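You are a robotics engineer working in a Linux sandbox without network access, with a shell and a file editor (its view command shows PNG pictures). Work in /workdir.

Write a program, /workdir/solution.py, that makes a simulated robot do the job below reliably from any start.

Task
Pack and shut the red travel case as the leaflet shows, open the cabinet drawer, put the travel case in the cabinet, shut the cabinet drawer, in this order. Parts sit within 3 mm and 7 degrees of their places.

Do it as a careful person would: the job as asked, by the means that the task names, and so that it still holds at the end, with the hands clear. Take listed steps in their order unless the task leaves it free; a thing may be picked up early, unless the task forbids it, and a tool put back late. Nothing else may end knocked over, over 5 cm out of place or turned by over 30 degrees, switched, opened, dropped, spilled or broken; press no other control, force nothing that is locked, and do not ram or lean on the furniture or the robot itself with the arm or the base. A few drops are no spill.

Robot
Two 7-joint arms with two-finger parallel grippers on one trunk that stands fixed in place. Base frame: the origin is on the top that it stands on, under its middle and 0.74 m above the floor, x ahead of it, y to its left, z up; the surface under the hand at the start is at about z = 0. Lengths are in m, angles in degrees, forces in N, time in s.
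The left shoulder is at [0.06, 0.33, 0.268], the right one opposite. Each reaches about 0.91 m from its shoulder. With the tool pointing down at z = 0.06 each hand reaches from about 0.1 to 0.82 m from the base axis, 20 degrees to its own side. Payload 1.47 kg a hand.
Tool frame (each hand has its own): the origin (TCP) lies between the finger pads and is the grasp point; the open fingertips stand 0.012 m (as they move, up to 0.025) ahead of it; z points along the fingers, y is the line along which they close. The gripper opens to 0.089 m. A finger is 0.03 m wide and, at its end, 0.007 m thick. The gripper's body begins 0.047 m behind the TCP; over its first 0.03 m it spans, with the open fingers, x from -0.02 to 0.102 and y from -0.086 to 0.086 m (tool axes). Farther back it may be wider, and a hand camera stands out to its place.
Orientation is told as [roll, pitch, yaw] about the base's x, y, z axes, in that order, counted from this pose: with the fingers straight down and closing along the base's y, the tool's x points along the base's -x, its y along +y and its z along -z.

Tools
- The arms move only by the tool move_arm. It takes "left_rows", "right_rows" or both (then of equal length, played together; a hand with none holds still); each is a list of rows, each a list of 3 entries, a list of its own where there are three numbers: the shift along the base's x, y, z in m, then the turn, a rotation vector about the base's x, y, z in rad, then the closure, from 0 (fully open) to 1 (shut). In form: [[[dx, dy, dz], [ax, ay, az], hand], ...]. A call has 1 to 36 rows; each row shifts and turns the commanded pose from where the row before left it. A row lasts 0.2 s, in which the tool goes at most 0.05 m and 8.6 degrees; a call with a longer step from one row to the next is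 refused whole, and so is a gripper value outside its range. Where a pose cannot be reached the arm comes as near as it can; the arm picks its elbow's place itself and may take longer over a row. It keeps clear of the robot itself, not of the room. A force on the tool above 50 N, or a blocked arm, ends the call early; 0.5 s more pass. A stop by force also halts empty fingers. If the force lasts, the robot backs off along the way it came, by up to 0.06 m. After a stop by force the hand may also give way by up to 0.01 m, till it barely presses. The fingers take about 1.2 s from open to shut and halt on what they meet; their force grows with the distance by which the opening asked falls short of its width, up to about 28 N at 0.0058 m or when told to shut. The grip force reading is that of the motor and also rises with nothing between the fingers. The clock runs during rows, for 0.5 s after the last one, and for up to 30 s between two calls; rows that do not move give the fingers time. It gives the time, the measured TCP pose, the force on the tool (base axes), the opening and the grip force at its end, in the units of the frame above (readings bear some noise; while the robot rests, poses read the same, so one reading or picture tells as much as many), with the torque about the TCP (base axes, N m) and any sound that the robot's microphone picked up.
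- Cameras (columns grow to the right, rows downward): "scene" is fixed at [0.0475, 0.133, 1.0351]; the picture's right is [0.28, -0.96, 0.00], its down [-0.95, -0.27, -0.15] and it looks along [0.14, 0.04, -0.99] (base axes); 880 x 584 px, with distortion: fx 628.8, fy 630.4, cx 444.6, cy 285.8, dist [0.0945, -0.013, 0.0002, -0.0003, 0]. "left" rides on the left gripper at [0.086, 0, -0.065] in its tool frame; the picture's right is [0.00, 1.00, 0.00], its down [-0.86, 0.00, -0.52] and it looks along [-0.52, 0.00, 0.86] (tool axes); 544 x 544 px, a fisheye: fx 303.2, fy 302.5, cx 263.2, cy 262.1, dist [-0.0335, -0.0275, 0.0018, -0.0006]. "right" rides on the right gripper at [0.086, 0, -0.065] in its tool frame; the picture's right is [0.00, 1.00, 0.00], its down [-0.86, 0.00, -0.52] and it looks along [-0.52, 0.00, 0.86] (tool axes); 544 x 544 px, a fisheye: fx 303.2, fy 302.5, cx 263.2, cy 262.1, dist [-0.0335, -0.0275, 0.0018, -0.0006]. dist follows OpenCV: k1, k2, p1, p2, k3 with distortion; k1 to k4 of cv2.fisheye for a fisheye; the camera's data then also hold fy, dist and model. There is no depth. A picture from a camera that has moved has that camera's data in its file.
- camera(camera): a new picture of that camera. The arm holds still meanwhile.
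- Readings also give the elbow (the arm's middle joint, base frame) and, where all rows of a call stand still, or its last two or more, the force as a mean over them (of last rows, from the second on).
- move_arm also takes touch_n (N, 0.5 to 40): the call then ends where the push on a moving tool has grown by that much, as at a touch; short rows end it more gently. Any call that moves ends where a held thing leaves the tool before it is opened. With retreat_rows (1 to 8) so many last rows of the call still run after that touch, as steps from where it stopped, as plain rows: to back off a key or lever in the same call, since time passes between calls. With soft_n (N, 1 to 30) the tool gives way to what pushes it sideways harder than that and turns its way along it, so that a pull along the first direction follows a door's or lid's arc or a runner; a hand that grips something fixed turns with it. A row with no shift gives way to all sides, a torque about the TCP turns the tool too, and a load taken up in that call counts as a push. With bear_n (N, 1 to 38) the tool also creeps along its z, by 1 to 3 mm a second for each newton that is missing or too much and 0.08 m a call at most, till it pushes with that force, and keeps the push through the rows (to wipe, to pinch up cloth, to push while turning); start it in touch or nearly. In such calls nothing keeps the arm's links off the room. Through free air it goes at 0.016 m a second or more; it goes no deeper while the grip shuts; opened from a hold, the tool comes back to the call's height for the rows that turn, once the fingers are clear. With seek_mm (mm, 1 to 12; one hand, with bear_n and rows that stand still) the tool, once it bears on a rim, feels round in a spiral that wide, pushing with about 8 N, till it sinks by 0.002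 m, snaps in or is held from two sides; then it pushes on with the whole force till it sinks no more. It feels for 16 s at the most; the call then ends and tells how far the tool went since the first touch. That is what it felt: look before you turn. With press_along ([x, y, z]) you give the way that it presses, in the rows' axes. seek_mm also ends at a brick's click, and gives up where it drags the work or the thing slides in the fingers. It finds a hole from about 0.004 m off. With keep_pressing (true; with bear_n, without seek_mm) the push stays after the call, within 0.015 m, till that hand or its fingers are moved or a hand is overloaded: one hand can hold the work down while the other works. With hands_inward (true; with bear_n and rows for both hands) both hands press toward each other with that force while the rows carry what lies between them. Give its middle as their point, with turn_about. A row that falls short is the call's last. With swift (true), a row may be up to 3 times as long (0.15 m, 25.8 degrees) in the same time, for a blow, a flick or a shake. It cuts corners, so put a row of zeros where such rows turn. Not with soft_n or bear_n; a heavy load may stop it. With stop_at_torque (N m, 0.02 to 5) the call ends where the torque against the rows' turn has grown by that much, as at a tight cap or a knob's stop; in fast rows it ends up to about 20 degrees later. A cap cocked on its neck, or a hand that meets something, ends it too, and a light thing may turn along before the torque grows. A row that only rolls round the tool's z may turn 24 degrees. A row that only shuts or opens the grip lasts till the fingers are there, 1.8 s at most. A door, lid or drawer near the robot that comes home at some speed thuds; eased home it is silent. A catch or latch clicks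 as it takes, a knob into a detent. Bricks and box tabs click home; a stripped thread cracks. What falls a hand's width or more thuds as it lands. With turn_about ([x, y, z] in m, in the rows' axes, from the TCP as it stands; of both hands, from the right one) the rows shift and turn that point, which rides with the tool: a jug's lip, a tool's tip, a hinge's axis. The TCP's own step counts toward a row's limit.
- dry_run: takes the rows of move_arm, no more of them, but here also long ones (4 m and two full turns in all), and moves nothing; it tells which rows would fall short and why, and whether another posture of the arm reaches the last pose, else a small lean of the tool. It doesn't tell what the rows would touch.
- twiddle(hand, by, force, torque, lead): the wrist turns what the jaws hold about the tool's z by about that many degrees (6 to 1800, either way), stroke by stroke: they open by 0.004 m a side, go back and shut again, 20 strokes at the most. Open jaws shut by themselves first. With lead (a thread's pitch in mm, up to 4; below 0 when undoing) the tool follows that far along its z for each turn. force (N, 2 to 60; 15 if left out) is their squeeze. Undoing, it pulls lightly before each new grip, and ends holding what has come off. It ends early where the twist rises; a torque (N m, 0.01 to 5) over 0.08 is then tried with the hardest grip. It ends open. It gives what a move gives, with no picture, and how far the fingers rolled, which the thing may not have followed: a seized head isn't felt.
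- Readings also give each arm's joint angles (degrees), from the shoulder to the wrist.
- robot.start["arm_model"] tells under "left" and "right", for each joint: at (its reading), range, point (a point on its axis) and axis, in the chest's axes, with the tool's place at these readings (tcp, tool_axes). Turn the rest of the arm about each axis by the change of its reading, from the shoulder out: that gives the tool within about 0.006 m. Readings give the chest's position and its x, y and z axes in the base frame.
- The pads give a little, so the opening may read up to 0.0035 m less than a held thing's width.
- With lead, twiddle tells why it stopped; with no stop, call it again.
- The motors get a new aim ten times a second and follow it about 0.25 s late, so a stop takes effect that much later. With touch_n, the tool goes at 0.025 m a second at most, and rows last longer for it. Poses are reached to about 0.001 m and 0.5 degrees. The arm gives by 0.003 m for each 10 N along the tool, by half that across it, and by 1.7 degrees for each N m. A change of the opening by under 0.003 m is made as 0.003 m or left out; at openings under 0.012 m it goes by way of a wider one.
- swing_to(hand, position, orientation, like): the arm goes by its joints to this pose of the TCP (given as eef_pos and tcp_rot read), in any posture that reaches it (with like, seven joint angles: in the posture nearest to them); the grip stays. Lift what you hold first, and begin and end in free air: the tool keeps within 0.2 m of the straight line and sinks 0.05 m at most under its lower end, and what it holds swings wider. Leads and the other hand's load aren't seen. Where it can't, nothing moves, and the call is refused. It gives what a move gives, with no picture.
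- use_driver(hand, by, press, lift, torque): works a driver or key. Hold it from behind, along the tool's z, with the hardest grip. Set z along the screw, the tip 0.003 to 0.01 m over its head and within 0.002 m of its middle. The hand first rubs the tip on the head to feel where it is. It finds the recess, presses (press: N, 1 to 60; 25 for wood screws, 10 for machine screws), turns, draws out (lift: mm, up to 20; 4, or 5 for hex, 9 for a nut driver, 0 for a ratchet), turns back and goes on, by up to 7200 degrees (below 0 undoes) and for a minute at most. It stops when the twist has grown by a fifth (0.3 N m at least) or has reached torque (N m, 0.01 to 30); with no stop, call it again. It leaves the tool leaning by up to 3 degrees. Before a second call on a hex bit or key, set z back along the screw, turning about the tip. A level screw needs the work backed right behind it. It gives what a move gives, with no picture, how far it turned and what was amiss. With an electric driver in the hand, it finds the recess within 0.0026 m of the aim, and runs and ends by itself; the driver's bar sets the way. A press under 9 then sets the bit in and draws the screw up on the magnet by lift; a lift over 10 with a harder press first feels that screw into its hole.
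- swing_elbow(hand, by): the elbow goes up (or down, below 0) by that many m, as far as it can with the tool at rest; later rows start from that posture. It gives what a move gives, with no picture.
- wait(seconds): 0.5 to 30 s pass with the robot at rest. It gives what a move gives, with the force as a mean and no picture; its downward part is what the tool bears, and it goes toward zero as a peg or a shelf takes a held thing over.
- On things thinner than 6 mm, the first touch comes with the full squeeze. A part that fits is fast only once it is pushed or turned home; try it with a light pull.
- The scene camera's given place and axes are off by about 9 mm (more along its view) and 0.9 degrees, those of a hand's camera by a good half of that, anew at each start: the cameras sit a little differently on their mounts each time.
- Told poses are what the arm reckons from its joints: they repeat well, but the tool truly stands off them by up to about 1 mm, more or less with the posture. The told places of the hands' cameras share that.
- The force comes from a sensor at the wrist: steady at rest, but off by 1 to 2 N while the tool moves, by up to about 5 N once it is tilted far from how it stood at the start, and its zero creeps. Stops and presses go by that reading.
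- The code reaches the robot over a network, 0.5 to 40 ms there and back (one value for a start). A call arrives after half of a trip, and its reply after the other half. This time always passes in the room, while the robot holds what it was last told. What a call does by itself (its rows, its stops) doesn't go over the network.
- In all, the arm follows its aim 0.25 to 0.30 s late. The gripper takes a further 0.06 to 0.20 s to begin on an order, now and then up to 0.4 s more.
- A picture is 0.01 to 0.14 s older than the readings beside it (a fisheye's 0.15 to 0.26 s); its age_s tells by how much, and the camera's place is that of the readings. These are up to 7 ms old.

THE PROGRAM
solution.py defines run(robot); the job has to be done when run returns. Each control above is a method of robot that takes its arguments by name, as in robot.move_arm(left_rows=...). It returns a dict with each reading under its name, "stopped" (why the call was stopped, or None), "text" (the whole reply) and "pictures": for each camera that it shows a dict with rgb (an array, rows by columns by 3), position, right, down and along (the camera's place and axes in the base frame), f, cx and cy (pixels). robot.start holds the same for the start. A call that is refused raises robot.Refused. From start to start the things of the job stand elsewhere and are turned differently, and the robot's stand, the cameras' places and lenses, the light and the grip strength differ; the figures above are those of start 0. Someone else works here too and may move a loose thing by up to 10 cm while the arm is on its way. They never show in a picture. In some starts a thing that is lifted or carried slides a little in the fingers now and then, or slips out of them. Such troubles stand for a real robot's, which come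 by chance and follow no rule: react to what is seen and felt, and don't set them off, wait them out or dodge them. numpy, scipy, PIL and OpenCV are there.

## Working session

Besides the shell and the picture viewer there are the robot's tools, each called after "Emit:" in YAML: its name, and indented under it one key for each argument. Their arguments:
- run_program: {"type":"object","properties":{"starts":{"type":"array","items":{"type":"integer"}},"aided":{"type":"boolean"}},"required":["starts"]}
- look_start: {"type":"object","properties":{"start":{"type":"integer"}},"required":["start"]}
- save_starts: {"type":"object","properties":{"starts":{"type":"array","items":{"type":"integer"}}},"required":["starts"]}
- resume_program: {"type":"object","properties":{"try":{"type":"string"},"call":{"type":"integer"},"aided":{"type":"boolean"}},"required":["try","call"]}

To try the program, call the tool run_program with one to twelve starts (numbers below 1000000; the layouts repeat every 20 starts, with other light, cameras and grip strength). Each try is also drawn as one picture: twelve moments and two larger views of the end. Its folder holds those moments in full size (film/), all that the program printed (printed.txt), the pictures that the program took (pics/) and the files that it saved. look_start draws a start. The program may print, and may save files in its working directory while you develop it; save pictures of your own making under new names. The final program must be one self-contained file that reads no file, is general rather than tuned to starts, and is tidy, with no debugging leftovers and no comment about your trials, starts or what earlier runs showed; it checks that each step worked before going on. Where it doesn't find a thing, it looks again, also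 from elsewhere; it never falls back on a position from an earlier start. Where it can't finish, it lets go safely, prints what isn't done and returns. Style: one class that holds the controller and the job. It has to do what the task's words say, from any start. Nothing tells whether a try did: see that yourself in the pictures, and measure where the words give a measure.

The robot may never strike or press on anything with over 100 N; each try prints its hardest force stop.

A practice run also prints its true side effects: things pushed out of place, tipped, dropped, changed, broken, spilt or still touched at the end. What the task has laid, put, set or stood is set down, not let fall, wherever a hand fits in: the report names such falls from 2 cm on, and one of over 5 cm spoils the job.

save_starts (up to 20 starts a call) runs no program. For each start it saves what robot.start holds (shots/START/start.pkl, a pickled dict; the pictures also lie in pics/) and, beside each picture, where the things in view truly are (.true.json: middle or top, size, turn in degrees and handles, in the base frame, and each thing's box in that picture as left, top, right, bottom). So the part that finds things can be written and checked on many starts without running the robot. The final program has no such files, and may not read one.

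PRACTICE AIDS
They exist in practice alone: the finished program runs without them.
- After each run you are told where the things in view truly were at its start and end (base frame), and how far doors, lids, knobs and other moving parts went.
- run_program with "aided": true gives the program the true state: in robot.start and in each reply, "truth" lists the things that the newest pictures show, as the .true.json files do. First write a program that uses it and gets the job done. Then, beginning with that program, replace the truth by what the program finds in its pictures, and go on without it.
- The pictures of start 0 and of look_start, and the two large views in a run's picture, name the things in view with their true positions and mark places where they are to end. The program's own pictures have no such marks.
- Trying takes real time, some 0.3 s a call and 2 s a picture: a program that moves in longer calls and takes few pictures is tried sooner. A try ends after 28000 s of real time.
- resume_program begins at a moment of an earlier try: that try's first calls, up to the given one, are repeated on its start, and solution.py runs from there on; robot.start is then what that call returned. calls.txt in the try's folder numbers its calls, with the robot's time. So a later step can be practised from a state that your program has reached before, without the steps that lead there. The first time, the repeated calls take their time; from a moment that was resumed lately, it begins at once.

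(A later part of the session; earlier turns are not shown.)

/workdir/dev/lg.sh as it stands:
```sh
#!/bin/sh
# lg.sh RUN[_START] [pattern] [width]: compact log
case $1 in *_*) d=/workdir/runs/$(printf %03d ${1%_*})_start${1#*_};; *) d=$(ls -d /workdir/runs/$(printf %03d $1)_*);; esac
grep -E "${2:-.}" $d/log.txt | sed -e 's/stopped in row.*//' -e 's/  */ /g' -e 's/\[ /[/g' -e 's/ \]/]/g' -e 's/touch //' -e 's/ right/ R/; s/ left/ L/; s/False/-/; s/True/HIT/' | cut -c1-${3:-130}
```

Emit:
run_program:
  starts: [162,165,168,169,174,175,178,180,184,187]
  aided: true

```text
start 162: the program ran to its end; ended at 1345 s after 887 calls; force stops 0; side effects: none; picture: runs/112_start162/film.png
truly, at the start (base frame, m): travel case middle [0.295, 0.043, 0.007], turned 86.0 degrees; knurled cuticle pusher middle [0.264, -0.227, 0.02], turned -81.0 degrees; brass ear pick middle [0.359, -0.212, 0.02], turned -81.0 degrees; pocket nail file middle [0.296, -0.222, 0.02], turned -81.0 degrees; fingernail clipper middle [0.233, -0.232, 0.021], turned -81.0 degrees; slant tweezers middle [0.391, -0.206, 0.021], turned -81.0 degrees; toenail clipper middle [0.327, -0.217, 0.022], turned -81.0 degrees; cabinet drawer middle [0.37, 0.321, 0.034], slid to 0.0 (shut 0.0, open 0.135); one drawer cabinet middle [0.396, 0.309, 0.046], turned -115.0 degrees; manicure leaflet middle [0.611, -0.136, 0.133], turned -90.0 degrees; toenail clipper elastic middle [0.309, 0.02, 0.008], slid to -0.0 (shut 0.0, open 0.004); slant tweezers elastic middle [0.292, 0.021, 0.007], slid to -0.0 (shut 0.0, open 0.004); fingernail clipper elastic middle [0.276, 0.022, 0.007], slid to -0.0 (shut 0.0, open 0.004); tool rest middle [0.312, -0.219, 0.009], turned -81.0 degrees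; pocket nail file elastic middle [0.252, 0.024, 0.009], slid to -0.0 (shut 0.0, open 0.004); brass ear pick elastic middle [0.236, 0.025, 0.009], slid to -0.0 (shut 0.0, open 0.004)
truly, at the end (base frame, m): cabinet drawer middle [0.37, 0.321, 0.034], slid to -0.0 (shut 0.0, open 0.135); one drawer cabinet middle [0.396, 0.309, 0.046], turned -115.0 degrees
truly, parts that move: cabinet drawer slides from 0 (shut) to 135 (open) mm: 0 at the start, 0 to 135 on the way, -0 at the end; toenail clipper elastic slides from 0 (shut) to 4 (open) mm: -0 at the start, -0 to 0.4 on the way, 0.3 at the end; slant tweezers elastic slides from 0 (shut) to 4 (open) mm: -0 at the start, -0 to 0.5 on the way, 0.4 at the end; fingernail clipper elastic slides from 0 (shut) to 4 (open) mm: -0 at the start, -0 to 0.4 on the way, 0.3 at the end; pocket nail file elastic slides from 0 (shut) to 4 (open) mm: -0 at the start, -0 to 0.3 on the way, 0.3 at the end; brass ear pick elastic slides from 0 (shut) to 4 (open) mm: -0 at the start, -0 to 0.3 on the way, 0.3 at the end; knurled cuticle pusher elastic slides from 0 (shut) to 4 (open) mm: -0 at the start, -0 to 0.3 on the way, 0.3 at the end; travel case lid turns from 0 (shut) to 180 (open) degrees: 180 at the start, -0 to 181 on the way, -0 at the end
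Done.

start 165: the program ran to its end; ended at 1055 s after 726 calls; force stops 0; side effects: none; picture: runs/112_start165/film.png
truly, at the start (base frame, m): travel case middle [0.358, -0.07, 0.007], turned 7.0 degrees; knurled cuticle pusher middle [0.301, -0.208, 0.02], turned -91.0 degrees; brass ear pick middle [0.397, -0.21, 0.02], turned -91.0 degrees; pocket nail file middle [0.333, -0.208, 0.02], turned -91.0 degrees; fingernail clipper middle [0.269, -0.207, 0.021], turned -91.0 degrees; slant tweezers middle [0.429, -0.21, 0.021], turned -91.0 degrees; toenail clipper middle [0.365, -0.209, 0.022], turned -91.0 degrees; cabinet drawer middle [0.425, 0.261, 0.034], slid to 0.0 (shut 0.0, open 0.135); tool rest middle [0.349, -0.209, 0.009], turned -91.0 degrees; one drawer cabinet middle [0.454, 0.26, 0.046], turned -93.0 degrees; toenail clipper elastic middle [0.338, -0.088, 0.008], slid to -0.0 (shut 0.0, open 0.004); slant tweezers elastic middle [0.336, -0.072, 0.007], slid to -0.0 (shut 0.0, open 0.004); manicure leaflet middle [0.656, -0.149, 0.133], turned -100.0 degrees; fingernail clipper elastic middle [0.334, -0.056, 0.007], slid to -0.0 (shut 0.0, open 0.004); pocket nail file elastic middle [0.331, -0.032, 0.009], slid to -0.0 (shut 0.0, open 0.004); travel case lid middle [0.35, -0.013, 0.004], turned to 180.0 degrees (shut 0.0, open 180.0)
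truly, at the end (base frame, m): cabinet drawer middle [0.424, 0.262, 0.034], slid to 0.0 (shut 0.0, open 0.135)
truly, parts that move: cabinet drawer slides from 0 (shut) to 135 (open) mm: 0 at the start, 0 to 135 on the way, 0 at the end; toenail clipper elastic slides from 0 (shut) to 4 (open) mm: -0 at the start, -0 to 0.4 on the way, 0.3 at the end; slant tweezers elastic slides from 0 (shut) to 4 (open) mm: -0 at the start, -0 to 0.5 on the way, 0.4 at the end; fingernail clipper elastic slides from 0 (shut) to 4 (open) mm: -0 at the start, -0 to 0.4 on the way, 0.3 at the end; pocket nail file elastic slides from 0 (shut) to 4 (open) mm: -0 at the start, -0 to 0.3 on the way, 0.3 at the end; travel case lid turns from 0 (shut) to 180 (open) degrees: 180 at the start, -0 to 181 on the way, -0 at the end; knurled cuticle pusher elastic slides from 0 (shut) to 4 (open) mm: -0 at the start, -0 to 0.3 on the way, 0.3 at the end; brass ear pick elastic slides from 0 (shut) to 4 (open) mm: -0 at the start, -0 to 0.3 on the way, 0.3 at the end
make room to work: the right arm stopped: stopped in row 16 (right hand): the held thing left the tool; the commanded pose is now the measured one
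Done.

start 168: the program ran to its end; ended at 1226 s after 812 calls; force stops 0; side effects: none; picture: runs/112_start168/film.png
truly, at the start (base frame, m): travel case middle [0.304, -0.028, 0.007], turned -74.0 degrees; knurled cuticle pusher middle [0.235, -0.201, 0.02], turned -83.0 degrees; brass ear pick middle [0.33, -0.189, 0.02], turned -83.0 degrees; pocket nail file middle [0.266, -0.197, 0.02], turned -83.0 degrees; fingernail clipper middle [0.203, -0.205, 0.021], turned -83.0 degrees; slant tweezers middle [0.362, -0.185, 0.021], turned -83.0 degrees; toenail clipper middle [0.298, -0.193, 0.022], turned -83.0 degrees; cabinet drawer middle [0.401, 0.362, 0.034], slid to 0.0 (shut 0.0, open 0.135); manicure leaflet middle [0.534, -0.071, 0.133], turned -81.0 degrees; one drawer cabinet middle [0.429, 0.356, 0.046], turned -102.0 degrees; knurled cuticle pusher elastic middle [0.37, 0.013, 0.009], slid to -0.0 (shut 0.0, open 0.004); travel case lid middle [0.36, -0.012, 0.004], turned to 180.0 degrees (shut 0.0, open 180.0); brass ear pick elastic middle [0.354, 0.009, 0.009], slid to -0.0 (shut 0.0, open 0.004); pocket nail file elastic middle [0.338, 0.005, 0.009], slid to -0.0 (shut 0.0, open 0.004); fingernail clipper elastic middle [0.315, -0.002, 0.007], slid to -0.0 (shut 0.0, open 0.004); slant tweezers elastic middle [0.299, -0.006, 0.007], slid to -0.0 (shut 0.0, open 0.004)
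truly, at the end (base frame, m): cabinet drawer middle [0.4, 0.361, 0.034], slid to -0.0 (shut 0.0, open 0.135); one drawer cabinet middle [0.429, 0.356, 0.046], turned -101.0 degrees
truly, parts that move: cabinet drawer slides from 0 (shut) to 135 (open) mm: 0 at the start, 0 to 135 on the way, -0 at the end; knurled cuticle pusher elastic slides from 0 (shut) to 4 (open) mm: -0 at the start, -0 to 0.3 on the way, 0.3 at the end; travel case lid turns from 0 (shut) to 180 (open) degrees: 180 at the start, -0 to 181 on the way, -0 at the end; brass ear pick elastic slides from 0 (shut) to 4 (open) mm: -0 at the start, -0 to 0.3 on the way, 0.3 at the end; pocket nail file elastic slides from 0 (shut) to 4 (open) mm: -0 at the start, -0 to 0.3 on the way, 0.3 at the end; fingernail clipper elastic slides from 0 (shut) to 4 (open) mm: -0 at the start, -0 to 0.4 on the way, 0.3 at the end; slant tweezers elastic slides from 0 (shut) to 4 (open) mm: -0 at the start, -0 to 0.5 on the way, 0.4 at the end; toenail clipper elastic slides from 0 (shut) to 4 (open) mm: -0 at the start, -0 to 0.4 on the way, 0.3 at the end
Done.

start 169: the program ran to its end; ended at 1617 s after 1077 calls; force stops 0; side effects: none; picture: runs/112_start169/film.png
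truly, at the start (base frame, m): travel case middle [0.354, -0.166, 0.007], turned 95.0 degrees; knurled cuticle pusher middle [0.099, -0.192, 0.02], turned -90.0 degrees; brass ear pick middle [0.195, -0.192, 0.02], turned -90.0 degrees; pocket nail file middle [0.131, -0.192, 0.02], turned -90.0 degrees; fingernail clipper middle [0.067, -0.192, 0.021], turned -90.0 degrees; slant tweezers middle [0.227, -0.192, 0.021], turned -90.0 degrees; toenail clipper middle [0.163, -0.192, 0.022], turned -90.0 degrees; cabinet drawer middle [0.372, 0.206, 0.034], slid to 0.0 (shut 0.0, open 0.135); manicure leaflet middle [0.542, -0.197, 0.133], turned -87.0 degrees; one drawer cabinet middle [0.401, 0.209, 0.046], turned -84.0 degrees; toenail clipper elastic middle [0.371, -0.187, 0.008], slid to -0.0 (shut 0.0, open 0.004); slant tweezers elastic middle [0.355, -0.188, 0.007], slid to -0.0 (shut 0.0, open 0.004); fingernail clipper elastic middle [0.339, -0.19, 0.007], slid to -0.0 (shut 0.0, open 0.004); pocket nail file elastic middle [0.315, -0.192, 0.009], slid to -0.0 (shut 0.0, open 0.004); brass ear pick elastic middle [0.298, -0.194, 0.009], slid to -0.0 (shut 0.0, open 0.004); knurled cuticle pusher elastic middle [0.282, -0.195, 0.009], slid to -0.0 (shut 0.0, open 0.004)
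truly, at the end (base frame, m): cabinet drawer middle [0.372, 0.206, 0.034], slid to 0.0 (shut 0.0, open 0.135)
truly, parts that move: cabinet drawer slides from 0 (shut) to 135 (open) mm: 0 at the start, 0 to 135 on the way, 0 at the end; toenail clipper elastic slides from 0 (shut) to 4 (open) mm: -0 at the start, -0 to 0.5 on the way, 0.4 at the end; slant tweezers elastic slides from 0 (shut) to 4 (open) mm: -0 at the start, -0 to 0.5 on the way, 0.4 at the end; fingernail clipper elastic slides from 0 (shut) to 4 (open) mm: -0 at the start, -0 to 0.4 on the way, 0.3 at the end; pocket nail file elastic slides from 0 (shut) to 4 (open) mm: -0 at the start, -0 to 0.3 on the way, 0.3 at the end; brass ear pick elastic slides from 0 (shut) to 4 (open) mm: -0 at the start, -0 to 0.3 on the way, 0.3 at the end; knurled cuticle pusher elastic slides from 0 (shut) to 4 (open) mm: -0 at the start, -0 to 0.3 on the way, 0.3 at the end; travel case lid turns from 0 (shut) to 180 (open) degrees: 180 at the start, -0 to 181 on the way, -0 at the end
Done.

start 174: the program ran to its end; ended at 1433 s after 947 calls; force stops 0; side effects: none; picture: runs/112_start174/film.png
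truly, at the start (base frame, m): travel case middle [0.437, -0.074, 0.007], turned 136.0 degrees; knurled cuticle pusher middle [0.399, -0.261, 0.02], turned -126.0 degrees; brass ear pick middle [0.477, -0.317, 0.02], turned -126.0 degrees; pocket nail file middle [0.425, -0.28, 0.02], turned -126.0 degrees; fingernail clipper middle [0.374, -0.242, 0.021], turned -126.0 degrees; slant tweezers middle [0.503, -0.336, 0.021], turned -126.0 degrees; toenail clipper middle [0.451, -0.298, 0.022], turned -126.0 degrees; cabinet drawer middle [0.41, 0.275, 0.034], slid to 0.0 (shut 0.0, open 0.135); knurled cuticle pusher elastic middle [0.401, -0.143, 0.009], slid to -0.0 (shut 0.0, open 0.004); brass ear pick elastic middle [0.412, -0.131, 0.009], slid to -0.0 (shut 0.0, open 0.004); pocket nail file elastic middle [0.424, -0.119, 0.009], slid to -0.0 (shut 0.0, open 0.004); fingernail clipper elastic middle [0.441, -0.102, 0.007], slid to -0.0 (shut 0.0, open 0.004); travel case lid middle [0.397, -0.116, 0.004], turned to 180.0 degrees (shut 0.0, open 180.0); slant tweezers elastic middle [0.452, -0.09, 0.007], slid to -0.0 (shut 0.0, open 0.004); toenail clipper elastic middle [0.464, -0.079, 0.008], slid to -0.0 (shut 0.0, open 0.004); tool rest middle [0.438, -0.289, 0.009], turned -126.0 degrees
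truly, at the end (base frame, m): travel case middle [0.408, 0.275, 0.03], turned -94.0 degrees; cabinet drawer middle [0.409, 0.275, 0.034], slid to 0.0 (shut 0.0, open 0.135)
truly, parts that move: cabinet drawer slides from 0 (shut) to 135 (open) mm: 0 at the start, 0 to 135 on the way, 0 at the end; knurled cuticle pusher elastic slides from 0 (shut) to 4 (open) mm: -0 at the start, -0 to 0.3 on the way, 0.3 at the end; brass ear pick elastic slides from 0 (shut) to 4 (open) mm: -0 at the start, -0 to 0.3 on the way, 0.3 at the end; pocket nail file elastic slides from 0 (shut) to 4 (open) mm: -0 at the start, -0 to 0.3 on the way, 0.3 at the end; fingernail clipper elastic slides from 0 (shut) to 4 (open) mm: -0 at the start, -0 to 0.4 on the way, 0.3 at the end; travel case lid turns from 0 (shut) to 180 (open) degrees: 180 at the start, -0 to 181 on the way, -0 at the end; slant tweezers elastic slides from 0 (shut) to 4 (open) mm: -0 at the start, -0 to 0.4 on the way, 0.4 at the end; toenail clipper elastic slides from 0 (shut) to 4 (open) mm: -0 at the start, -0 to 0.4 on the way, 0.3 at the end
Done.

start 175: the program ran to its end; ended at 1088 s after 717 calls; force stops 0; side effects: none; picture: runs/112_start175/film.png
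truly, at the start (base frame, m): travel case middle [0.253, -0.006, 0.007], turned -152.0 degrees; knurled cuticle pusher middle [0.147, -0.209, 0.02], turned -72.0 degrees; brass ear pick middle [0.238, -0.178, 0.02], turned -72.0 degrees; pocket nail file middle [0.177, -0.199, 0.02], turned -72.0 degrees; fingernail clipper middle [0.116, -0.219, 0.021], turned -72.0 degrees; slant tweezers middle [0.268, -0.168, 0.021], turned -72.0 degrees; toenail clipper middle [0.208, -0.189, 0.022], turned -72.0 degrees; cabinet drawer middle [0.413, 0.275, 0.034], slid to 0.0 (shut 0.0, open 0.135); manicure leaflet middle [0.572, -0.166, 0.133], turned -96.0 degrees; one drawer cabinet middle [0.439, 0.287, 0.046], turned -65.0 degrees; knurled cuticle pusher elastic middle [0.307, -0.061, 0.009], slid to -0.0 (shut 0.0, open 0.004); brass ear pick elastic middle [0.299, -0.047, 0.009], slid to -0.0 (shut 0.0, open 0.004); toenail clipper elastic middle [0.265, 0.019, 0.008], slid to -0.0 (shut 0.0, open 0.004); travel case lid middle [0.279, -0.057, 0.004], turned to 180.0 degrees (shut 0.0, open 180.0); pocket nail file elastic middle [0.291, -0.032, 0.009], slid to -0.0 (shut 0.0, open 0.004); slant tweezers elastic middle [0.272, 0.004, 0.007], slid to -0.0 (shut 0.0, open 0.004)
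truly, at the end (base frame, m): travel case middle [0.407, 0.276, 0.03], turned -66.0 degrees; cabinet drawer middle [0.412, 0.274, 0.034], slid to 0.0012 (shut 0.0, open 0.135)
truly, parts that move: cabinet drawer slides from 0 (shut) to 135 (open) mm: 0 at the start, 0 to 135 on the way, 1.2 at the end; knurled cuticle pusher elastic slides from 0 (shut) to 4 (open) mm: -0 at the start, -0 to 0.3 on the way, 0.3 at the end; brass ear pick elastic slides from 0 (shut) to 4 (open) mm: -0 at the start, -0 to 0.3 on the way, 0.3 at the end; toenail clipper elastic slides from 0 (shut) to 4 (open) mm: -0 at the start, -0 to 0.5 on the way, 0.4 at the end; travel case lid turns from 0 (shut) to 180 (open) degrees: 180 at the start, -0 to 181 on the way, -0 at the end; pocket nail file elastic slides from 0 (shut) to 4 (open) mm: -0 at the start, -0 to 0.3 on the way, 0.3 at the end; slant tweezers elastic slides from 0 (shut) to 4 (open) mm: -0 at the start, -0 to 0.5 on the way, 0.4 at the end; fingernail clipper elastic slides from 0 (shut) to 4 (open) mm: -0 at the start, -0 to 0.4 on the way, 0.3 at the end
pack the toenail clipper: the right arm stopped: stopped in row 6 (right hand): the held thing left the tool; the commanded pose is now the measured one
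Done.

start 178: the program ran to its end; ended at 585 s after 388 calls; force stops 0; side effects: none; picture: runs/112_start178/film.png
truly, at the start (base frame, m): travel case middle [0.162, -0.029, 0.007], turned 146.0 degrees; knurled cuticle pusher middle [0.118, -0.198, 0.02], turned -88.0 degrees; brass ear pick middle [0.214, -0.195, 0.02], turned -88.0 degrees; pocket nail file middle [0.15, -0.197, 0.02], turned -88.0 degrees; fingernail clipper middle [0.086, -0.199, 0.021], turned -88.0 degrees; slant tweezers middle [0.246, -0.194, 0.021], turned -88.0 degrees; toenail clipper middle [0.182, -0.196, 0.022], turned -88.0 degrees; cabinet drawer middle [0.329, 0.202, 0.034], slid to 0.0 (shut 0.0, open 0.135); manicure leaflet middle [0.534, -0.217, 0.133], turned -97.0 degrees; one drawer cabinet middle [0.358, 0.199, 0.046], turned -97.0 degrees; tool rest middle [0.166, -0.196, 0.009], turned -88.0 degrees; toenail clipper elastic middle [0.189, -0.028, 0.008], slid to -0.0 (shut 0.0, open 0.004); slant tweezers elastic middle [0.18, -0.042, 0.007], slid to -0.0 (shut 0.0, open 0.004); fingernail clipper elastic middle [0.171, -0.055, 0.007], slid to -0.0 (shut 0.0, open 0.004); pocket nail file elastic middle [0.157, -0.076, 0.009], slid to -0.0 (shut 0.0, open 0.004); brass ear pick elastic middle [0.148, -0.089, 0.009], slid to -0.0 (shut 0.0, open 0.004)
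truly, at the end (base frame, m): travel case middle [0.178, -0.016, 0.007], turned 143.0 degrees; knurled cuticle pusher middle [0.118, -0.198, 0.02], turned -88.0 degrees; brass ear pick middle [0.214, -0.195, 0.02], turned -88.0 degrees; pocket nail file middle [0.15, -0.197, 0.02], turned -88.0 degrees; fingernail clipper middle [0.086, -0.199, 0.021], turned -88.0 degrees; slant tweezers middle [0.246, -0.194, 0.021], turned -88.0 degrees; toenail clipper middle [0.182, -0.196, 0.022], turned -88.0 degrees; cabinet drawer middle [0.329, 0.202, 0.034], slid to 0.0 (shut 0.0, open 0.135); one drawer cabinet middle [0.358, 0.199, 0.046], turned -97.0 degrees; manicure leaflet middle [0.534, -0.217, 0.133], turned -97.0 degrees; tool rest middle [0.166, -0.196, 0.009], turned -88.0 degrees
truly, parts that move: cabinet drawer slides from 0 (shut) to 135 (open) mm: 0 at the start, 0 to 0 on the way, 0 at the end; toenail clipper elastic slides from 0 (shut) to 4 (open) mm: -0 at the start, -0 to -0 on the way, -0 at the end; slant tweezers elastic slides from 0 (shut) to 4 (open) mm: -0 at the start, -0 to -0 on the way, -0 at the end; fingernail clipper elastic slides from 0 (shut) to 4 (open) mm: -0 at the start, -0 to -0 on the way, -0 at the end; pocket nail file elastic slides from 0 (shut) to 4 (open) mm: -0 at the start, -0 to -0 on the way, -0 at the end; brass ear pick elastic slides from 0 (shut) to 4 (open) mm: -0 at the start, -0 to -0 on the way, -0 at the end; knurled cuticle pusher elastic slides from 0 (shut) to 4 (open) mm: -0 at the start, -0 to -0 on the way, -0 at the end; travel case lid turns from 0 (shut) to 180 (open) degrees: 180 at the start, 180 to 181 on the way, 180 at the end
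make room to work: the right arm finds no way there
make room to work: the right arm finds no way there
make room to work: the right arm finds no way there
make room to work: the right arm finds no way there
make room to work: the right arm finds no way there
make room to work: the right arm finds no way there
make room to work: the right arm finds no way there
make room to work: the right arm finds no way there
make room to work: the right arm finds no way there
make room to work: the right arm finds no way there
Not done: make room to work, feel the height of the case, calibrate the left hand's camera, pack the cuticle pusher, pack the ear pick, pack the nail file, pack the fingernail clipper, pack the toenail clipper, pack the tweezers, check the packing, shut the case, clear the drawer's way, open the drawer, put the case in the drawer, shut the drawer, tidy up

start 180: the program ran to its end; ended at 1094 s after 733 calls; force stops 0; side effects: none; picture: runs/112_start180/film.png
truly, at the start (base frame, m): travel case middle [0.162, 0.135, 0.007], turned 154.0 degrees; knurled cuticle pusher middle [0.143, -0.052, 0.02], turned -118.0 degrees; brass ear pick middle [0.228, -0.097, 0.02], turned -118.0 degrees; pocket nail file middle [0.172, -0.067, 0.02], turned -118.0 degrees; fingernail clipper middle [0.115, -0.037, 0.021], turned -118.0 degrees; slant tweezers middle [0.256, -0.112, 0.021], turned -118.0 degrees; toenail clipper middle [0.2, -0.082, 0.022], turned -118.0 degrees; cabinet drawer middle [0.366, 0.438, 0.034], slid to 0.0 (shut 0.0, open 0.135); manicure leaflet middle [0.57, 0.03, 0.133], turned -88.0 degrees; one drawer cabinet middle [0.393, 0.429, 0.046], turned -108.0 degrees; toenail clipper elastic middle [0.188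, 0.139, 0.008], slid to -0.0 (shut 0.0, open 0.004); slant tweezers elastic middle [0.181, 0.124, 0.007], slid to -0.0 (shut 0.0, open 0.004); fingernail clipper elastic middle [0.174, 0.11, 0.007], slid to -0.0 (shut 0.0, open 0.004); pocket nail file elastic middle [0.163, 0.088, 0.009], slid to -0.0 (shut 0.0, open 0.004); brass ear pick elastic middle [0.156, 0.073, 0.009], slid to -0.0 (shut 0.0, open 0.004); knurled cuticle pusher elastic middle [0.149, 0.058, 0.009], slid to -0.0 (shut 0.0, open 0.004)
truly, at the end (base frame, m): cabinet drawer middle [0.366, 0.438, 0.034], slid to -0.0 (shut 0.0, open 0.135); one drawer cabinet middle [0.393, 0.429, 0.046], turned -108.0 degrees
truly, parts that move: cabinet drawer slides from 0 (shut) to 135 (open) mm: 0 at the start, 0 to 135 on the way, -0 at the end; toenail clipper elastic slides from 0 (shut) to 4 (open) mm: -0 at the start, -0 to 0.4 on the way, 0.3 at the end; slant tweezers elastic slides from 0 (shut) to 4 (open) mm: -0 at the start, -0 to 0.5 on the way, 0.4 at the end; fingernail clipper elastic slides from 0 (shut) to 4 (open) mm: -0 at the start, -0 to 0.3 on the way, 0.2 at the end; pocket nail file elastic slides from 0 (shut) to 4 (open) mm: -0 at the start, -0 to 0.3 on the way, 0.3 at the end; brass ear pick elastic slides from 0 (shut) to 4 (open) mm: -0 at the start, -0 to 0.3 on the way, 0.3 at the end; knurled cuticle pusher elastic slides from 0 (shut) to 4 (open) mm: -0 at the start, -0 to 0.3 on the way, 0.3 at the end; travel case lid turns from 0 (shut) to 180 (open) degrees: 180 at the start, -0 to 181 on the way, -0 at the end
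Done.

start 184: the program ran to its end; ended at 1349 s after 921 calls; force stops 0; side effects: none; picture: runs/112_start184/film.png
truly, at the start (base frame, m): travel case middle [0.203, 0.089, 0.007], turned -26.0 degrees; knurled cuticle pusher middle [0.253, -0.087, 0.02], turned -111.0 degrees; brass ear pick middle [0.343, -0.121, 0.02], turned -111.0 degrees; pocket nail file middle [0.283, -0.098, 0.02], turned -111.0 degrees; fingernail clipper middle [0.223, -0.076, 0.021], turned -111.0 degrees; slant tweezers middle [0.373, -0.132, 0.021], turned -111.0 degrees; toenail clipper middle [0.313, -0.11, 0.022], turned -111.0 degrees; cabinet drawer middle [0.438, 0.335, 0.034], slid to 0.0 (shut 0.0, open 0.135); one drawer cabinet middle [0.463, 0.321, 0.046], turned -120.0 degrees; manicure leaflet middle [0.553, -0.102, 0.133], turned -82.0 degrees; knurled cuticle pusher elastic middle [0.216, 0.165, 0.009], slid to -0.0 (shut 0.0, open 0.004); tool rest middle [0.298, -0.104, 0.009], turned -111.0 degrees; brass ear pick elastic middle [0.209, 0.151, 0.009], slid to -0.0 (shut 0.0, open 0.004); travel case lid middle [0.229, 0.141, 0.004], turned to 180.0 degrees (shut 0.0, open 180.0); pocket nail file elastic middle [0.202, 0.136, 0.009], slid to -0.0 (shut 0.0, open 0.004); fingernail clipper elastic middle [0.191, 0.114, 0.007], slid to -0.0 (shut 0.0, open 0.004)
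truly, at the end (base frame, m): cabinet drawer middle [0.438, 0.335, 0.034], slid to 0.0 (shut 0.0, open 0.135)
truly, parts that move: cabinet drawer slides from 0 (shut) to 135 (open) mm: 0 at the start, 0 to 135 on the way, 0 at the end; knurled cuticle pusher elastic slides from 0 (shut) to 4 (open) mm: -0 at the start, -0 to 0.3 on the way, 0.3 at the end; brass ear pick elastic slides from 0 (shut) to 4 (open) mm: -0 at the start, -0 to 0.3 on the way, 0.3 at the end; travel case lid turns from 0 (shut) to 180 (open) degrees: 180 at the start, -0 to 181 on the way, -0 at the end; pocket nail file elastic slides from 0 (shut) to 4 (open) mm: -0 at the start, -0 to 0.3 on the way, 0.3 at the end; fingernail clipper elastic slides from 0 (shut) to 4 (open) mm: -0 at the start, -0 to 0.4 on the way, 0.2 at the end; toenail clipper elastic slides from 0 (shut) to 4 (open) mm: -0 at the start, -0 to 0.4 on the way, 0.3 at the end; slant tweezers elastic slides from 0 (shut) to 4 (open) mm: -0 at the start, -0 to 0.5 on the way, 0.4 at the end
Done.

start 187: the program ran to its end; ended at 1272 s after 808 calls; force stops 0; side effects: none; picture: runs/112_start187/film.png
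truly, at the start (base frame, m): travel case middle [0.251, -0.046, 0.007], turned 84.0 degrees; knurled cuticle pusher middle [0.113, -0.184, 0.02], turned -89.0 degrees; brass ear pick middle [0.209, -0.183, 0.02], turned -89.0 degrees; pocket nail file middle [0.145, -0.184, 0.02], turned -89.0 degrees; fingernail clipper middle [0.081, -0.185, 0.021], turned -89.0 degrees; slant tweezers middle [0.241, -0.182, 0.021], turned -89.0 degrees; toenail clipper middle [0.177, -0.183, 0.022], turned -89.0 degrees; cabinet drawer middle [0.331, 0.279, 0.034], slid to 0.0 (shut 0.0, open 0.135); manicure leaflet middle [0.542, -0.181, 0.133], turned -81.0 degrees; one drawer cabinet middle [0.358, 0.287, 0.046], turned -72.0 degrees; toenail clipper elastic middle [0.264, -0.069, 0.008], slid to -0.0 (shut 0.0, open 0.004); slant tweezers elastic middle [0.248, -0.068, 0.007], slid to -0.0 (shut 0.0, open 0.004); fingernail clipper elastic middle [0.232, -0.066, 0.007], slid to -0.0 (shut 0.0, open 0.004); pocket nail file elastic middle [0.207, -0.064, 0.009], slid to -0.0 (shut 0.0, open 0.004); brass ear pick elastic middle [0.191, -0.062, 0.009], slid to -0.0 (shut 0.0, open 0.004); travel case lid middle [0.193, -0.04, 0.004], turned to 180.0 degrees (shut 0.0, open 180.0)
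truly, at the end (base frame, m): cabinet drawer middle [0.357, 0.297, 0.034], slid to 0.0 (shut 0.0, open 0.135); one drawer cabinet middle [0.385, 0.304, 0.046], turned -76.0 degrees
truly, parts that move: cabinet drawer slides from 0 (shut) to 135 (open) mm: 0 at the start, 0 to 135 on the way, 0 at the end; toenail clipper elastic slides from 0 (shut) to 4 (open) mm: -0 at the start, -0 to 0.6 on the way, 0.5 at the end; slant tweezers elastic slides from 0 (shut) to 4 (open) mm: -0 at the start, -0 to 0.5 on the way, 0.4 at the end; fingernail clipper elastic slides from 0 (shut) to 4 (open) mm: -0 at the start, -0 to 0.5 on the way, 0.4 at the end; pocket nail file elastic slides from 0 (shut) to 4 (open) mm: -0 at the start, -0 to 0.3 on the way, 0.3 at the end; brass ear pick elastic slides from 0 (shut) to 4 (open) mm: -0 at the start, -0 to 0.3 on the way, 0.3 at the end; travel case lid turns from 0 (shut) to 180 (open) degrees: 180 at the start, -0 to 181 on the way, -0 at the end; knurled cuticle pusher elastic slides from 0 (shut) to 4 (open) mm: -0 at the start, -0 to 0.3 on the way, 0.3 at the end
Done.
```

```bash
cd /workdir && dev/lg.sh 112_178 | head -80; wc -l dev/*.py | tail -40
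```

```text
== 0 find the things call 0 t=0 real 0
 swing R [81 -27 -46 116 -19 83 -139] [38 -48 2 142 -8 74 41] 
 pic 1 R [300.2 -169.7 330.5 179.9 14.8 0.] j [38 -48 2 142 -8 74 41] t=7
 match case [151.4 -44.8 -216.] d [44.8 -248.6 -126.] 0.61
 match case [150.4 -42.9 -215.] d [42.9 -249.6 -125.] 0.72
 match rest [173. -185. -90.] d [185. -227. 0.] 0.18
 match rest [169. -184. -88.5] d [184. -231. 1.5] 0.34
 match cabinet [361.6 195.8 -96.5] d [-195.8 -38.4 -6.5] 0.80
 match cabinet [354.2 153.8 -97.] d [-153.8 -45.8 -7.] 0.76
 match leaflet [536.3 -214. -99.5] d [214. 136.3 -9.5] 0.69
 match leaflet [532.1 -207.3 -97.5] d [207.3 132.1 -7.5] 0.73
 swing L [39 -17 -14 117 -4 79 -154] [22 -58 1 147 -5 77 23] 
 pic 2 L [300.5 249.7 330.3 179.9 15. -0.3] j [22 -58 1 147 -5 77 23] t=17
 match case [148.9 -45.4 -217.] d [45.4 -251.1 -127.] 0.55
 match case [142.9 -49.6 -213.5] d [49.6 -257.1 -123.5] 0.48
 match rest [171. -186. -87.5] d [186. -229. 2.5] 0.27
 match rest [166.2 -186.2 -86.5] d [186.2 -233.8 3.5] 0.52
 match cabinet [359.8 198. -96.] d [-198. -40.2 -6.] 0.77
 match cabinet [352.2 202. -96.] d [-202. -47.8 -6.] 0.89
 match leaflet [536.3 -214. -99.] d [214. 136.3 -9.] 0.68
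 match leaflet [342.7 -6.2 -27.5] d [6.2 -57.3 62.5] 0.21
== 1 calibrate the R hand's camera call 8 t=17 real 45
 pic 3 R [181.2 -95.6 111.4 -60.1 18. 0.2] j [81 -45 -38 173 -15 38 -58] t=40
 match case [139.5 -54.8 -214.] d [2. 16. 1.] 0.84
 fit case (array([140.6, -55.2, -214.2]), 128)
 pic 4 R [125.7 1.6 110.2 173.6 -7. -0.2] j [63 -13 12 152 14 42 70] t=52
 match case [145.2 -41.4 -214.2] d [4. -14. 0.] 0.84
 fit case (array([142.8, -41.3, -214.2]), 128)
 pic 5 R [113.3 -107.3 109.8 173.6 -6.7 0.] j [64 -40 7 171 14 51 67] t=55
 match case [146. -45.6 -214.2] d [1. -11. 0.] 0.82
 fit case (array([143.6, -44.2, -214.2]), 128)
 pic 6 R [141.8 -83.5 170.9 -86.1 6.3 0.2] j [82 -47 -13 165 -9 55 -15] t=62
 match case [137.9 -52.2 -214.2] d [4. -1. 0.] 0.85
 fit case (array([139.1, -53.6, -214.1]), 128)
 pic 7 R [170.5 -132.3 91.4 -26.2 18.3 0.3] j [91 -50 -57 171 -29 51 -84] t=67
 match case [141.7 -60.8 -214.2] d [-4. 4. 0.] 0.83
 fit case (array([143.1, -59.2, -214.2]), 122)
 swing R [90 -53 -54 169 -28 55 -83] [66 -39 -23 170 3 51 -108] 
 pic 8 R [220.6 -33.7 91.6 -26.7 17.9 -0.2] j [80 -9 -27 151 19 41 -115] t=72
 match case [143.7 -56.1 -214.2] d [-3. -1. 0.] 0.82
 fit case (array([144. , -57.7, -214.2]), 128)
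 pic 9 R [150. -94.6 88. -76.6 0. 0.] j [64 -30 5 170 4 40 -37] t=77
 match case [138.1 -53.6 -214.2] d [3. 0. 0.] 0.83
 fit case (array([139.3, -54.9, -214.1]), 128)
 solve [146.3 -51.3 -214.1] [7.22, 1.13, -8.29, 0.01, 0.22, 0.06] 0.31
== 2 make room to work call 44 t=77 real 85
 pic 10 R [215.5 -222.6 151.3 -36.7 17.9 0.] j [49 -56 -32 168 -10 71 -107] t=82
 match rest [166.6 -193.2 -88.5] d [7. -0. -2.] 0.71
 plan_table (array([310., -260., -40.]), array([306.6, -53.2, -128.5]))
 pic 11 R [205.4 -68.9 81.8 -16.4 18.1 -0.2] j [85 -14 -35 157 12 42 -121] t=90
 match case [147.1 -51.8 -214.1] d [-1. 0. 0.] 1.01
 fit case (array([146.6, -51.7, -214.2]), 128)
 R - [141.5 -49.4 33.8 145.6 0.1 0.] off [-0.9 -0.6 -0.2] F [-0.1 -0.1 0.2] gap 25.5 
 closed R [141.5 -49.4 34.1 145.6 0.1 0.] gap 6.9 grip 27.7 F [-0.3 -0.6 1.3] j [34 -10 44 164 17 24 95]
 DRY R hand would fall short: row 26, 27, 28, 29, 30 (row 26: the arm would meet the other arm; short by 0.013 m and 8.0 degrees; 
 dry run fails R [142.4 -48.8 46. -214.2 0. 0.] [153.8 156.8 49. -40. 0. 0.]
 DRY R hand would fall short: row 29, 30, 31, 32, 33, 34 (row 29: the arm would meet the other arm; short by 0.017 m and 10.0 degr
 dry run fails R [142.4 -48.8 46. -214.2 0. 0.] [153.8 156.8 49. -40. 0. 0.]
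 DRY R hand would fall short: row 24, 25, 26, 27, 28, 29, 30 (row 24: the arm would meet the other arm; short by 0.01 m and 8.0 de
 dry run fails R [142.4 -48.8 46. -214.2 0. 0.] [153.8 156.8 49. -40. 0. 0.]
 DRY R hand would fall short: row 25, 26, 27, 28, 29 (row 25: the arm would meet the other arm; short by 0.013 m and 8.0 degrees; 
 dry run fails R [142.4 -48.8 91. -214.2 0. 0.] [153.8 156.8 49. -40. 0. 0.]
 DRY R hand would fall short: row 28, 29, 30, 31, 32, 33 (row 28: the arm would meet the other arm; short by 0.017 m and 10.0 degr
 dry run fails R [142.4 -48.8 91. -214.2 0. 0.] [153.8 156.8 49. -40. 0. 0.]
 DRY R hand would fall short: row 23, 24, 25, 26 (row 23: the arm would meet the other arm; short by 0.009 m and 7.0 degrees; anot
 dry run fails R [142.4 -48.8 91. -214.2 0. 0.] [153.8 156.8 49. -40. 0. 0.]
 DRY R hand would fall short: row 31, 32, 33, 34, 35, 36 (row 31: the arm would meet the other arm; short by 0.027 m and 0.0 degre
 dry run fails R [142.4 -48.8 91. -214.2 0. 0.] [153.8 156.8 49. -40. 0. 0.]
 DRY R hand would fall short: row 31, 32, 33, 34, 35, 36 (row 31: the arm would meet the other arm; short by 0.0 m and 8.0 degrees
 dry run fails R [142.4 -48.8 91. -214.2 0. 0.] [153.8 156.8 49. -40. 0. 0.]
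 R HIT [143.2 -49.4 34.3 146.1 0.1 0.] off [0.8 -0.6 2.3] F [0. -0.3 -0.4] gap 6.9 
make room to work: the R arm finds no way there
== 2 make room to work call 73 t=113 real 116
 pic 12 R [170.8 -131.7 152. 86. 17.6 0.] j [19 -41 44 155 18 73 138] t=118
 match rest [166.6 -193.2 -88.5] d [0. 0. 0.] 0.69
 plan_table (array([310., -260., -40.]), array([306.6, -53.2, -128.5]))
 pic 13 R [183.4 -102.4 81.7 -54.1 17.8 0.1] j [83 -38 -44 174 -15 32 -68] t=134
 match case [148.7 -51.9 146.1] d [-1. -1. 0.] 0.94
 fit case (array([148.2, -51.4, 145.8]), 112)
 R - [144.5 -48.2 34.2 145.7 -0.1 -0.1] off [0.4 0.4 0.2] F [-0.2 0. 0.2] gap 26.1 
    20 dev/t10.py
     8 dev/t11.py
    14 dev/t12.py
    17 dev/t13.py
    14 dev/t14.py
    22 dev/t15.py
    17 dev/t16.py
    32 dev/t17.py
    13 dev/t18.py
    39 dev/t19.py
    16 dev/t2.py
    22 dev/t20.py
    24 dev/t21.py
    23 dev/t22.py
    32 dev/t23.py
    13 dev/t24.py
    20 dev/t25.py
    27 dev/t26.py
     9 dev/t27.py
    12 dev/t28.py
    15 dev/t29.py
     6 dev/t3.py
     7 dev/t4.py
    10 dev/t5.py
    16 dev/t6.py
    22 dev/t7.py
    21 dev/t8.py
     8 dev/t9.py
    10 dev/two.py
    43 dev/vis.py
    25 dev/x_belief.py
    29 dev/x_belief2.py
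    13 dev/x_casedrop.py
    11 dev/x_drop.py
    16 dev/x_droptest.py
     1 dev/x_joints.py
    21 dev/x_near.py
     9 dev/x_pics.py
    12 dev/x_ride.py
  5292 total
```

```bash
cd /workdir && cat dev/d_plan.py
```

```text
# ----------------------------------------------------------------- where the hands have to go

def sighting(point, span, yaw, pitch):
    """Poses from which the camera sees a point at that distance."""
    return by(at([*point[:2], 0], 0, 0, point[2], yaw, pitch), CAMERA + span * SIGHT)


def hinge_grip(case, x, flip):
    return at(case, x, 0, 34, flip)


def rest_grip(rest, end, flip):
    """Across the ends of the rails."""
    return at(rest, 0, 103 * end, 32, 90 + flip)


def withdrawal(pose, way):
    """From a grip back along the fingers, then up."""
    back = by(pose, [0, 0, way])
    return [back, raised(back, 35)]


def stray_grips(tool, lie, boxes):
    """Grips across a tool that lies anywhere, as (pose, x on the tool, gap, room between the tool and the
    nearer finger, how far above the tool's underside the fingertips have to stay for what lies beside it)."""
    sideways = (7, 0), (3.5, 0), (3.5, 2), (3.5, -2)
    for x, (slack, y), lean in product(np.linspace(-.3, .4, 8) * tool.length, sideways, (0, 15, -15)):
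        gap, slope, under = tool.width + 2 * slack, -np.tan(np.radians(lean)), lie[3] + x * lie[4]
        along, across = grid(np.linspace(-16, 16, 17), np.linspace(-1, 1, 17) * (gap / 2 + FINGER + 1))
        z = max((ground(at(lie, x + along, y + across), boxes) - along * slope).max(), under - 3)
        above = z - under - 8 * abs(lie[4] - slope)
        for flip, pitch in ((0, lean), (180, -lean)):
            yield by(at(lie, x, y, z, flip, pitch), [0, 0, fingertip(gap)]), x, gap, slack - abs(y), above


def spindle(hold, point):
    """For the other hand to take a held tool end on at a point of the holding hand's frame: a pose
    in front of the tool, the grip, and the grip after a quarter turn about the tool's length."""
    end_on = by(hold, np.negative(point)) - [0, 0, 0, 0, 90, 0]
    turn = Rotation.from_euler('ZYX', end_on[3:], degrees=True) * Rotation.from_euler('z', -90, degrees=True)
    poses = end_on, end_on, np.r_[end_on[:3], turn.as_euler('ZYX', degrees=True)]
    return np.array([by(pose, [0, 0, fingertip(0) + way]) for pose, way in zip(poses, (70, 0, 0))])


def holder(case, x, z):
    """With the fingertips over the case's front end, leaning away from it."""
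    return by(at(case, x, 0, z, 0, -25), [0, 0, fingertip(58)])


def lid_grip(case, lifted, side):
    """With a corner of the fingertips on the lid's end wall, when the lid is lifted by that angle."""
    cos, sin = np.cos(np.radians(lifted)), np.sin(np.radians(lifted))
    pitch = side * (46 + 8 * side - lifted)
    return by(at(case, 68.7, 36 * cos + 5.2 * sin, HINGE + 36 * sin - 5.2 * cos, 90 * side, pitch),
              [-15 * side, 0, 25.2])


def lid_arcs(case, step):
    """For either way round of the hand: a nearly upright pose over the lid, a leaning one, the grips
    that raise the lid, and two poses that leave it."""
    arcs = [[lid_grip(case, lifted, side) for lifted in range(0, 103, step)] for side in (1, -1)]
    return np.array([[raised(grips[0], 80) * [1, 1, 1, 1, .3, 1], raised(grips[0], 40), *grips,
                      *withdrawal(grips[-1], 18)] for grips in arcs])


def astride(case, ajar, flip):
    """The pose and gap with a finger on either side of the edge of a lid that is ajar by that angle."""
    cos, sin = np.cos(np.radians(ajar)), np.sin(np.radians(ajar))
    gap = (10 * cos + HINGE) / sin + 4
    return at(case, 35, gap / 2 - 57 * cos - 1, HINGE + 57 * sin - 10 + fingertip(gap), flip), gap


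def body_grip(shut, base, flip, pitch):
    """Across the shut case, down over the walls of its lower half."""
    return by(at(shut, 0, 0, base + 8.5, flip, pitch), [0, 0, fingertip(56)])


def drawer_grips():
    """Grips in the drawer's frame, as (pose, gap before, width, least opening of the drawer)."""
    knob = [(by(at([0, 0, 0], 0, -118, 44, 90 * side, -side * lean, roll), [0, 0, 12]), 45, 22, 0)
            for side, lean, roll in product((1, -1), (10, 25), (0, 20, -20, 35, -35))]
    panel = [(by(at([0, 0, 0], x, -83.5, 64, flip, pitch), [0, 0, 25]), 30, 12, 50)
             for x, flip, pitch in product((0, 70, -70), (0, 180), (0, 25))]
    return knob + panel


def packing_room(case, things):
    """The least margin of both hands' work at the open case. The case creeps toward the holding
    hand as it is packed, so that hand needs more."""
    hold = holder(case, -72, 13)
    work = [('left', hold), ('right', at(case, 41, 0, 75))]
    work += [('right', at(case, x, y, 32, yaw)) for y in (-40, 40) for x, yaw in ((45, 0), (55, -90), (12, -90))]
    return np.min([room(hand, pose, things) for hand, pose in work]
                  + [np.linalg.norm(posture('left', hold)[0], axis=-1) - 165,
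                     hand_clearance(by(hold, [0, 0, 45]), things) - 10,
                     clearance(footprint('case', case), things).min(-1)], 0)


def arc_room(hand, arcs, things):
    """The margin along a lid's arcs, in which the wrist must not get in front of the other arm."""
    wrists = posture(hand, arcs)[0] + SHOULDER[hand]
    return np.minimum(room(hand, arcs, things), (wrists[..., 0] + SIDE[hand] * wrists[..., 1]) / 2).min(1)


def lid_room(hand, case, things):
    """The margin of a hand that raises and lowers the lid."""
    lowering = [room(hand, astride(case, 30, flip)[0], things) for flip in (0, 180)]
    return np.minimum(arc_room(hand, lid_arcs(case, 17), things).max(0), np.max(lowering, 0))


def drawer_strokes(cabinet, out, goal, things):
    """Ways to slide the drawer toward a goal as (hand, poses, gap, width, how far out at the end),
    first those that get farthest and have most room."""
    stops, strokes = np.linspace(out, goal, 12), []
    for hand, (grip, gap, width, least) in product(SIDE, drawer_grips()):
        poses = at(shifted(cabinet, 0, -stops), *grip)
        margins = np.minimum(room(hand, poses, things), room(hand, withdrawal(poses, 45)[1], things))
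        margins = np.minimum.accumulate(np.minimum(margins, np.where(stops < least, -1, 30)))
        most = (margins > 0).sum()
        for count in range(most, 1, -3):
            worth = count + margins[count - 1] / 20 - abs(grip[5]) / 100
            strokes.append((-worth, (hand, poses[:count], gap, width, stops[count - 1])))
    return [stroke for _, stroke in sorted(strokes, key=lambda entry: entry[0])]


def drawer_room(cabinet):
    """From the feet of the robot's columns to the drawer, at each mm of its way out."""
    drawers = shifted(cabinet[..., None, :], 0, -1 - np.arange(DRAWER_TRAVEL))
    return np.min([distance(np.array([x, y, 0]), 'drawer', drawers) - radius - 16 for x, y, radius in COLUMNS], 0)


def drawer_limit(cabinet):
    return np.cumprod(drawer_room(cabinet) > 0).sum()


def nudged(cabinet, aside, back):
    """Where the cabinet gets to when its knob is pushed so far."""
    return shifted(cabinet, .58 * aside, back, .27 * aside)


def berth_in_drawer(cabinet, out):
    """The place for the shut case at which a hand fits between the drawer's front and the cabinet."""
    return shifted(cabinet, 0, -163 + (DRAWER_TRAVEL - out) / 2)


def body_room(hand, shut, base, things):
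    """The margin of the best grip across the shut case."""
    return np.max([room(hand, body_grip(shut, base, flip, pitch), things)
                   for flip, pitch in product((0, 180), BODY_PITCHES)], 0)


def picking_room(rest, things):
    return np.min([room('right', at(rest, 35, y, z), things) for y in (-80, 0, 80) for z in (43, 90)], 0)


def sweep(start, goal):
    """Places along a straight slide, in the last but one axis."""
    return start + np.linspace(0, 1, 7)[:, None] * (goal - start)[..., None, :]


def spots(yaws):
    return grid(range(150, 451, 20), range(-260, 261, 20), yaws).T
```

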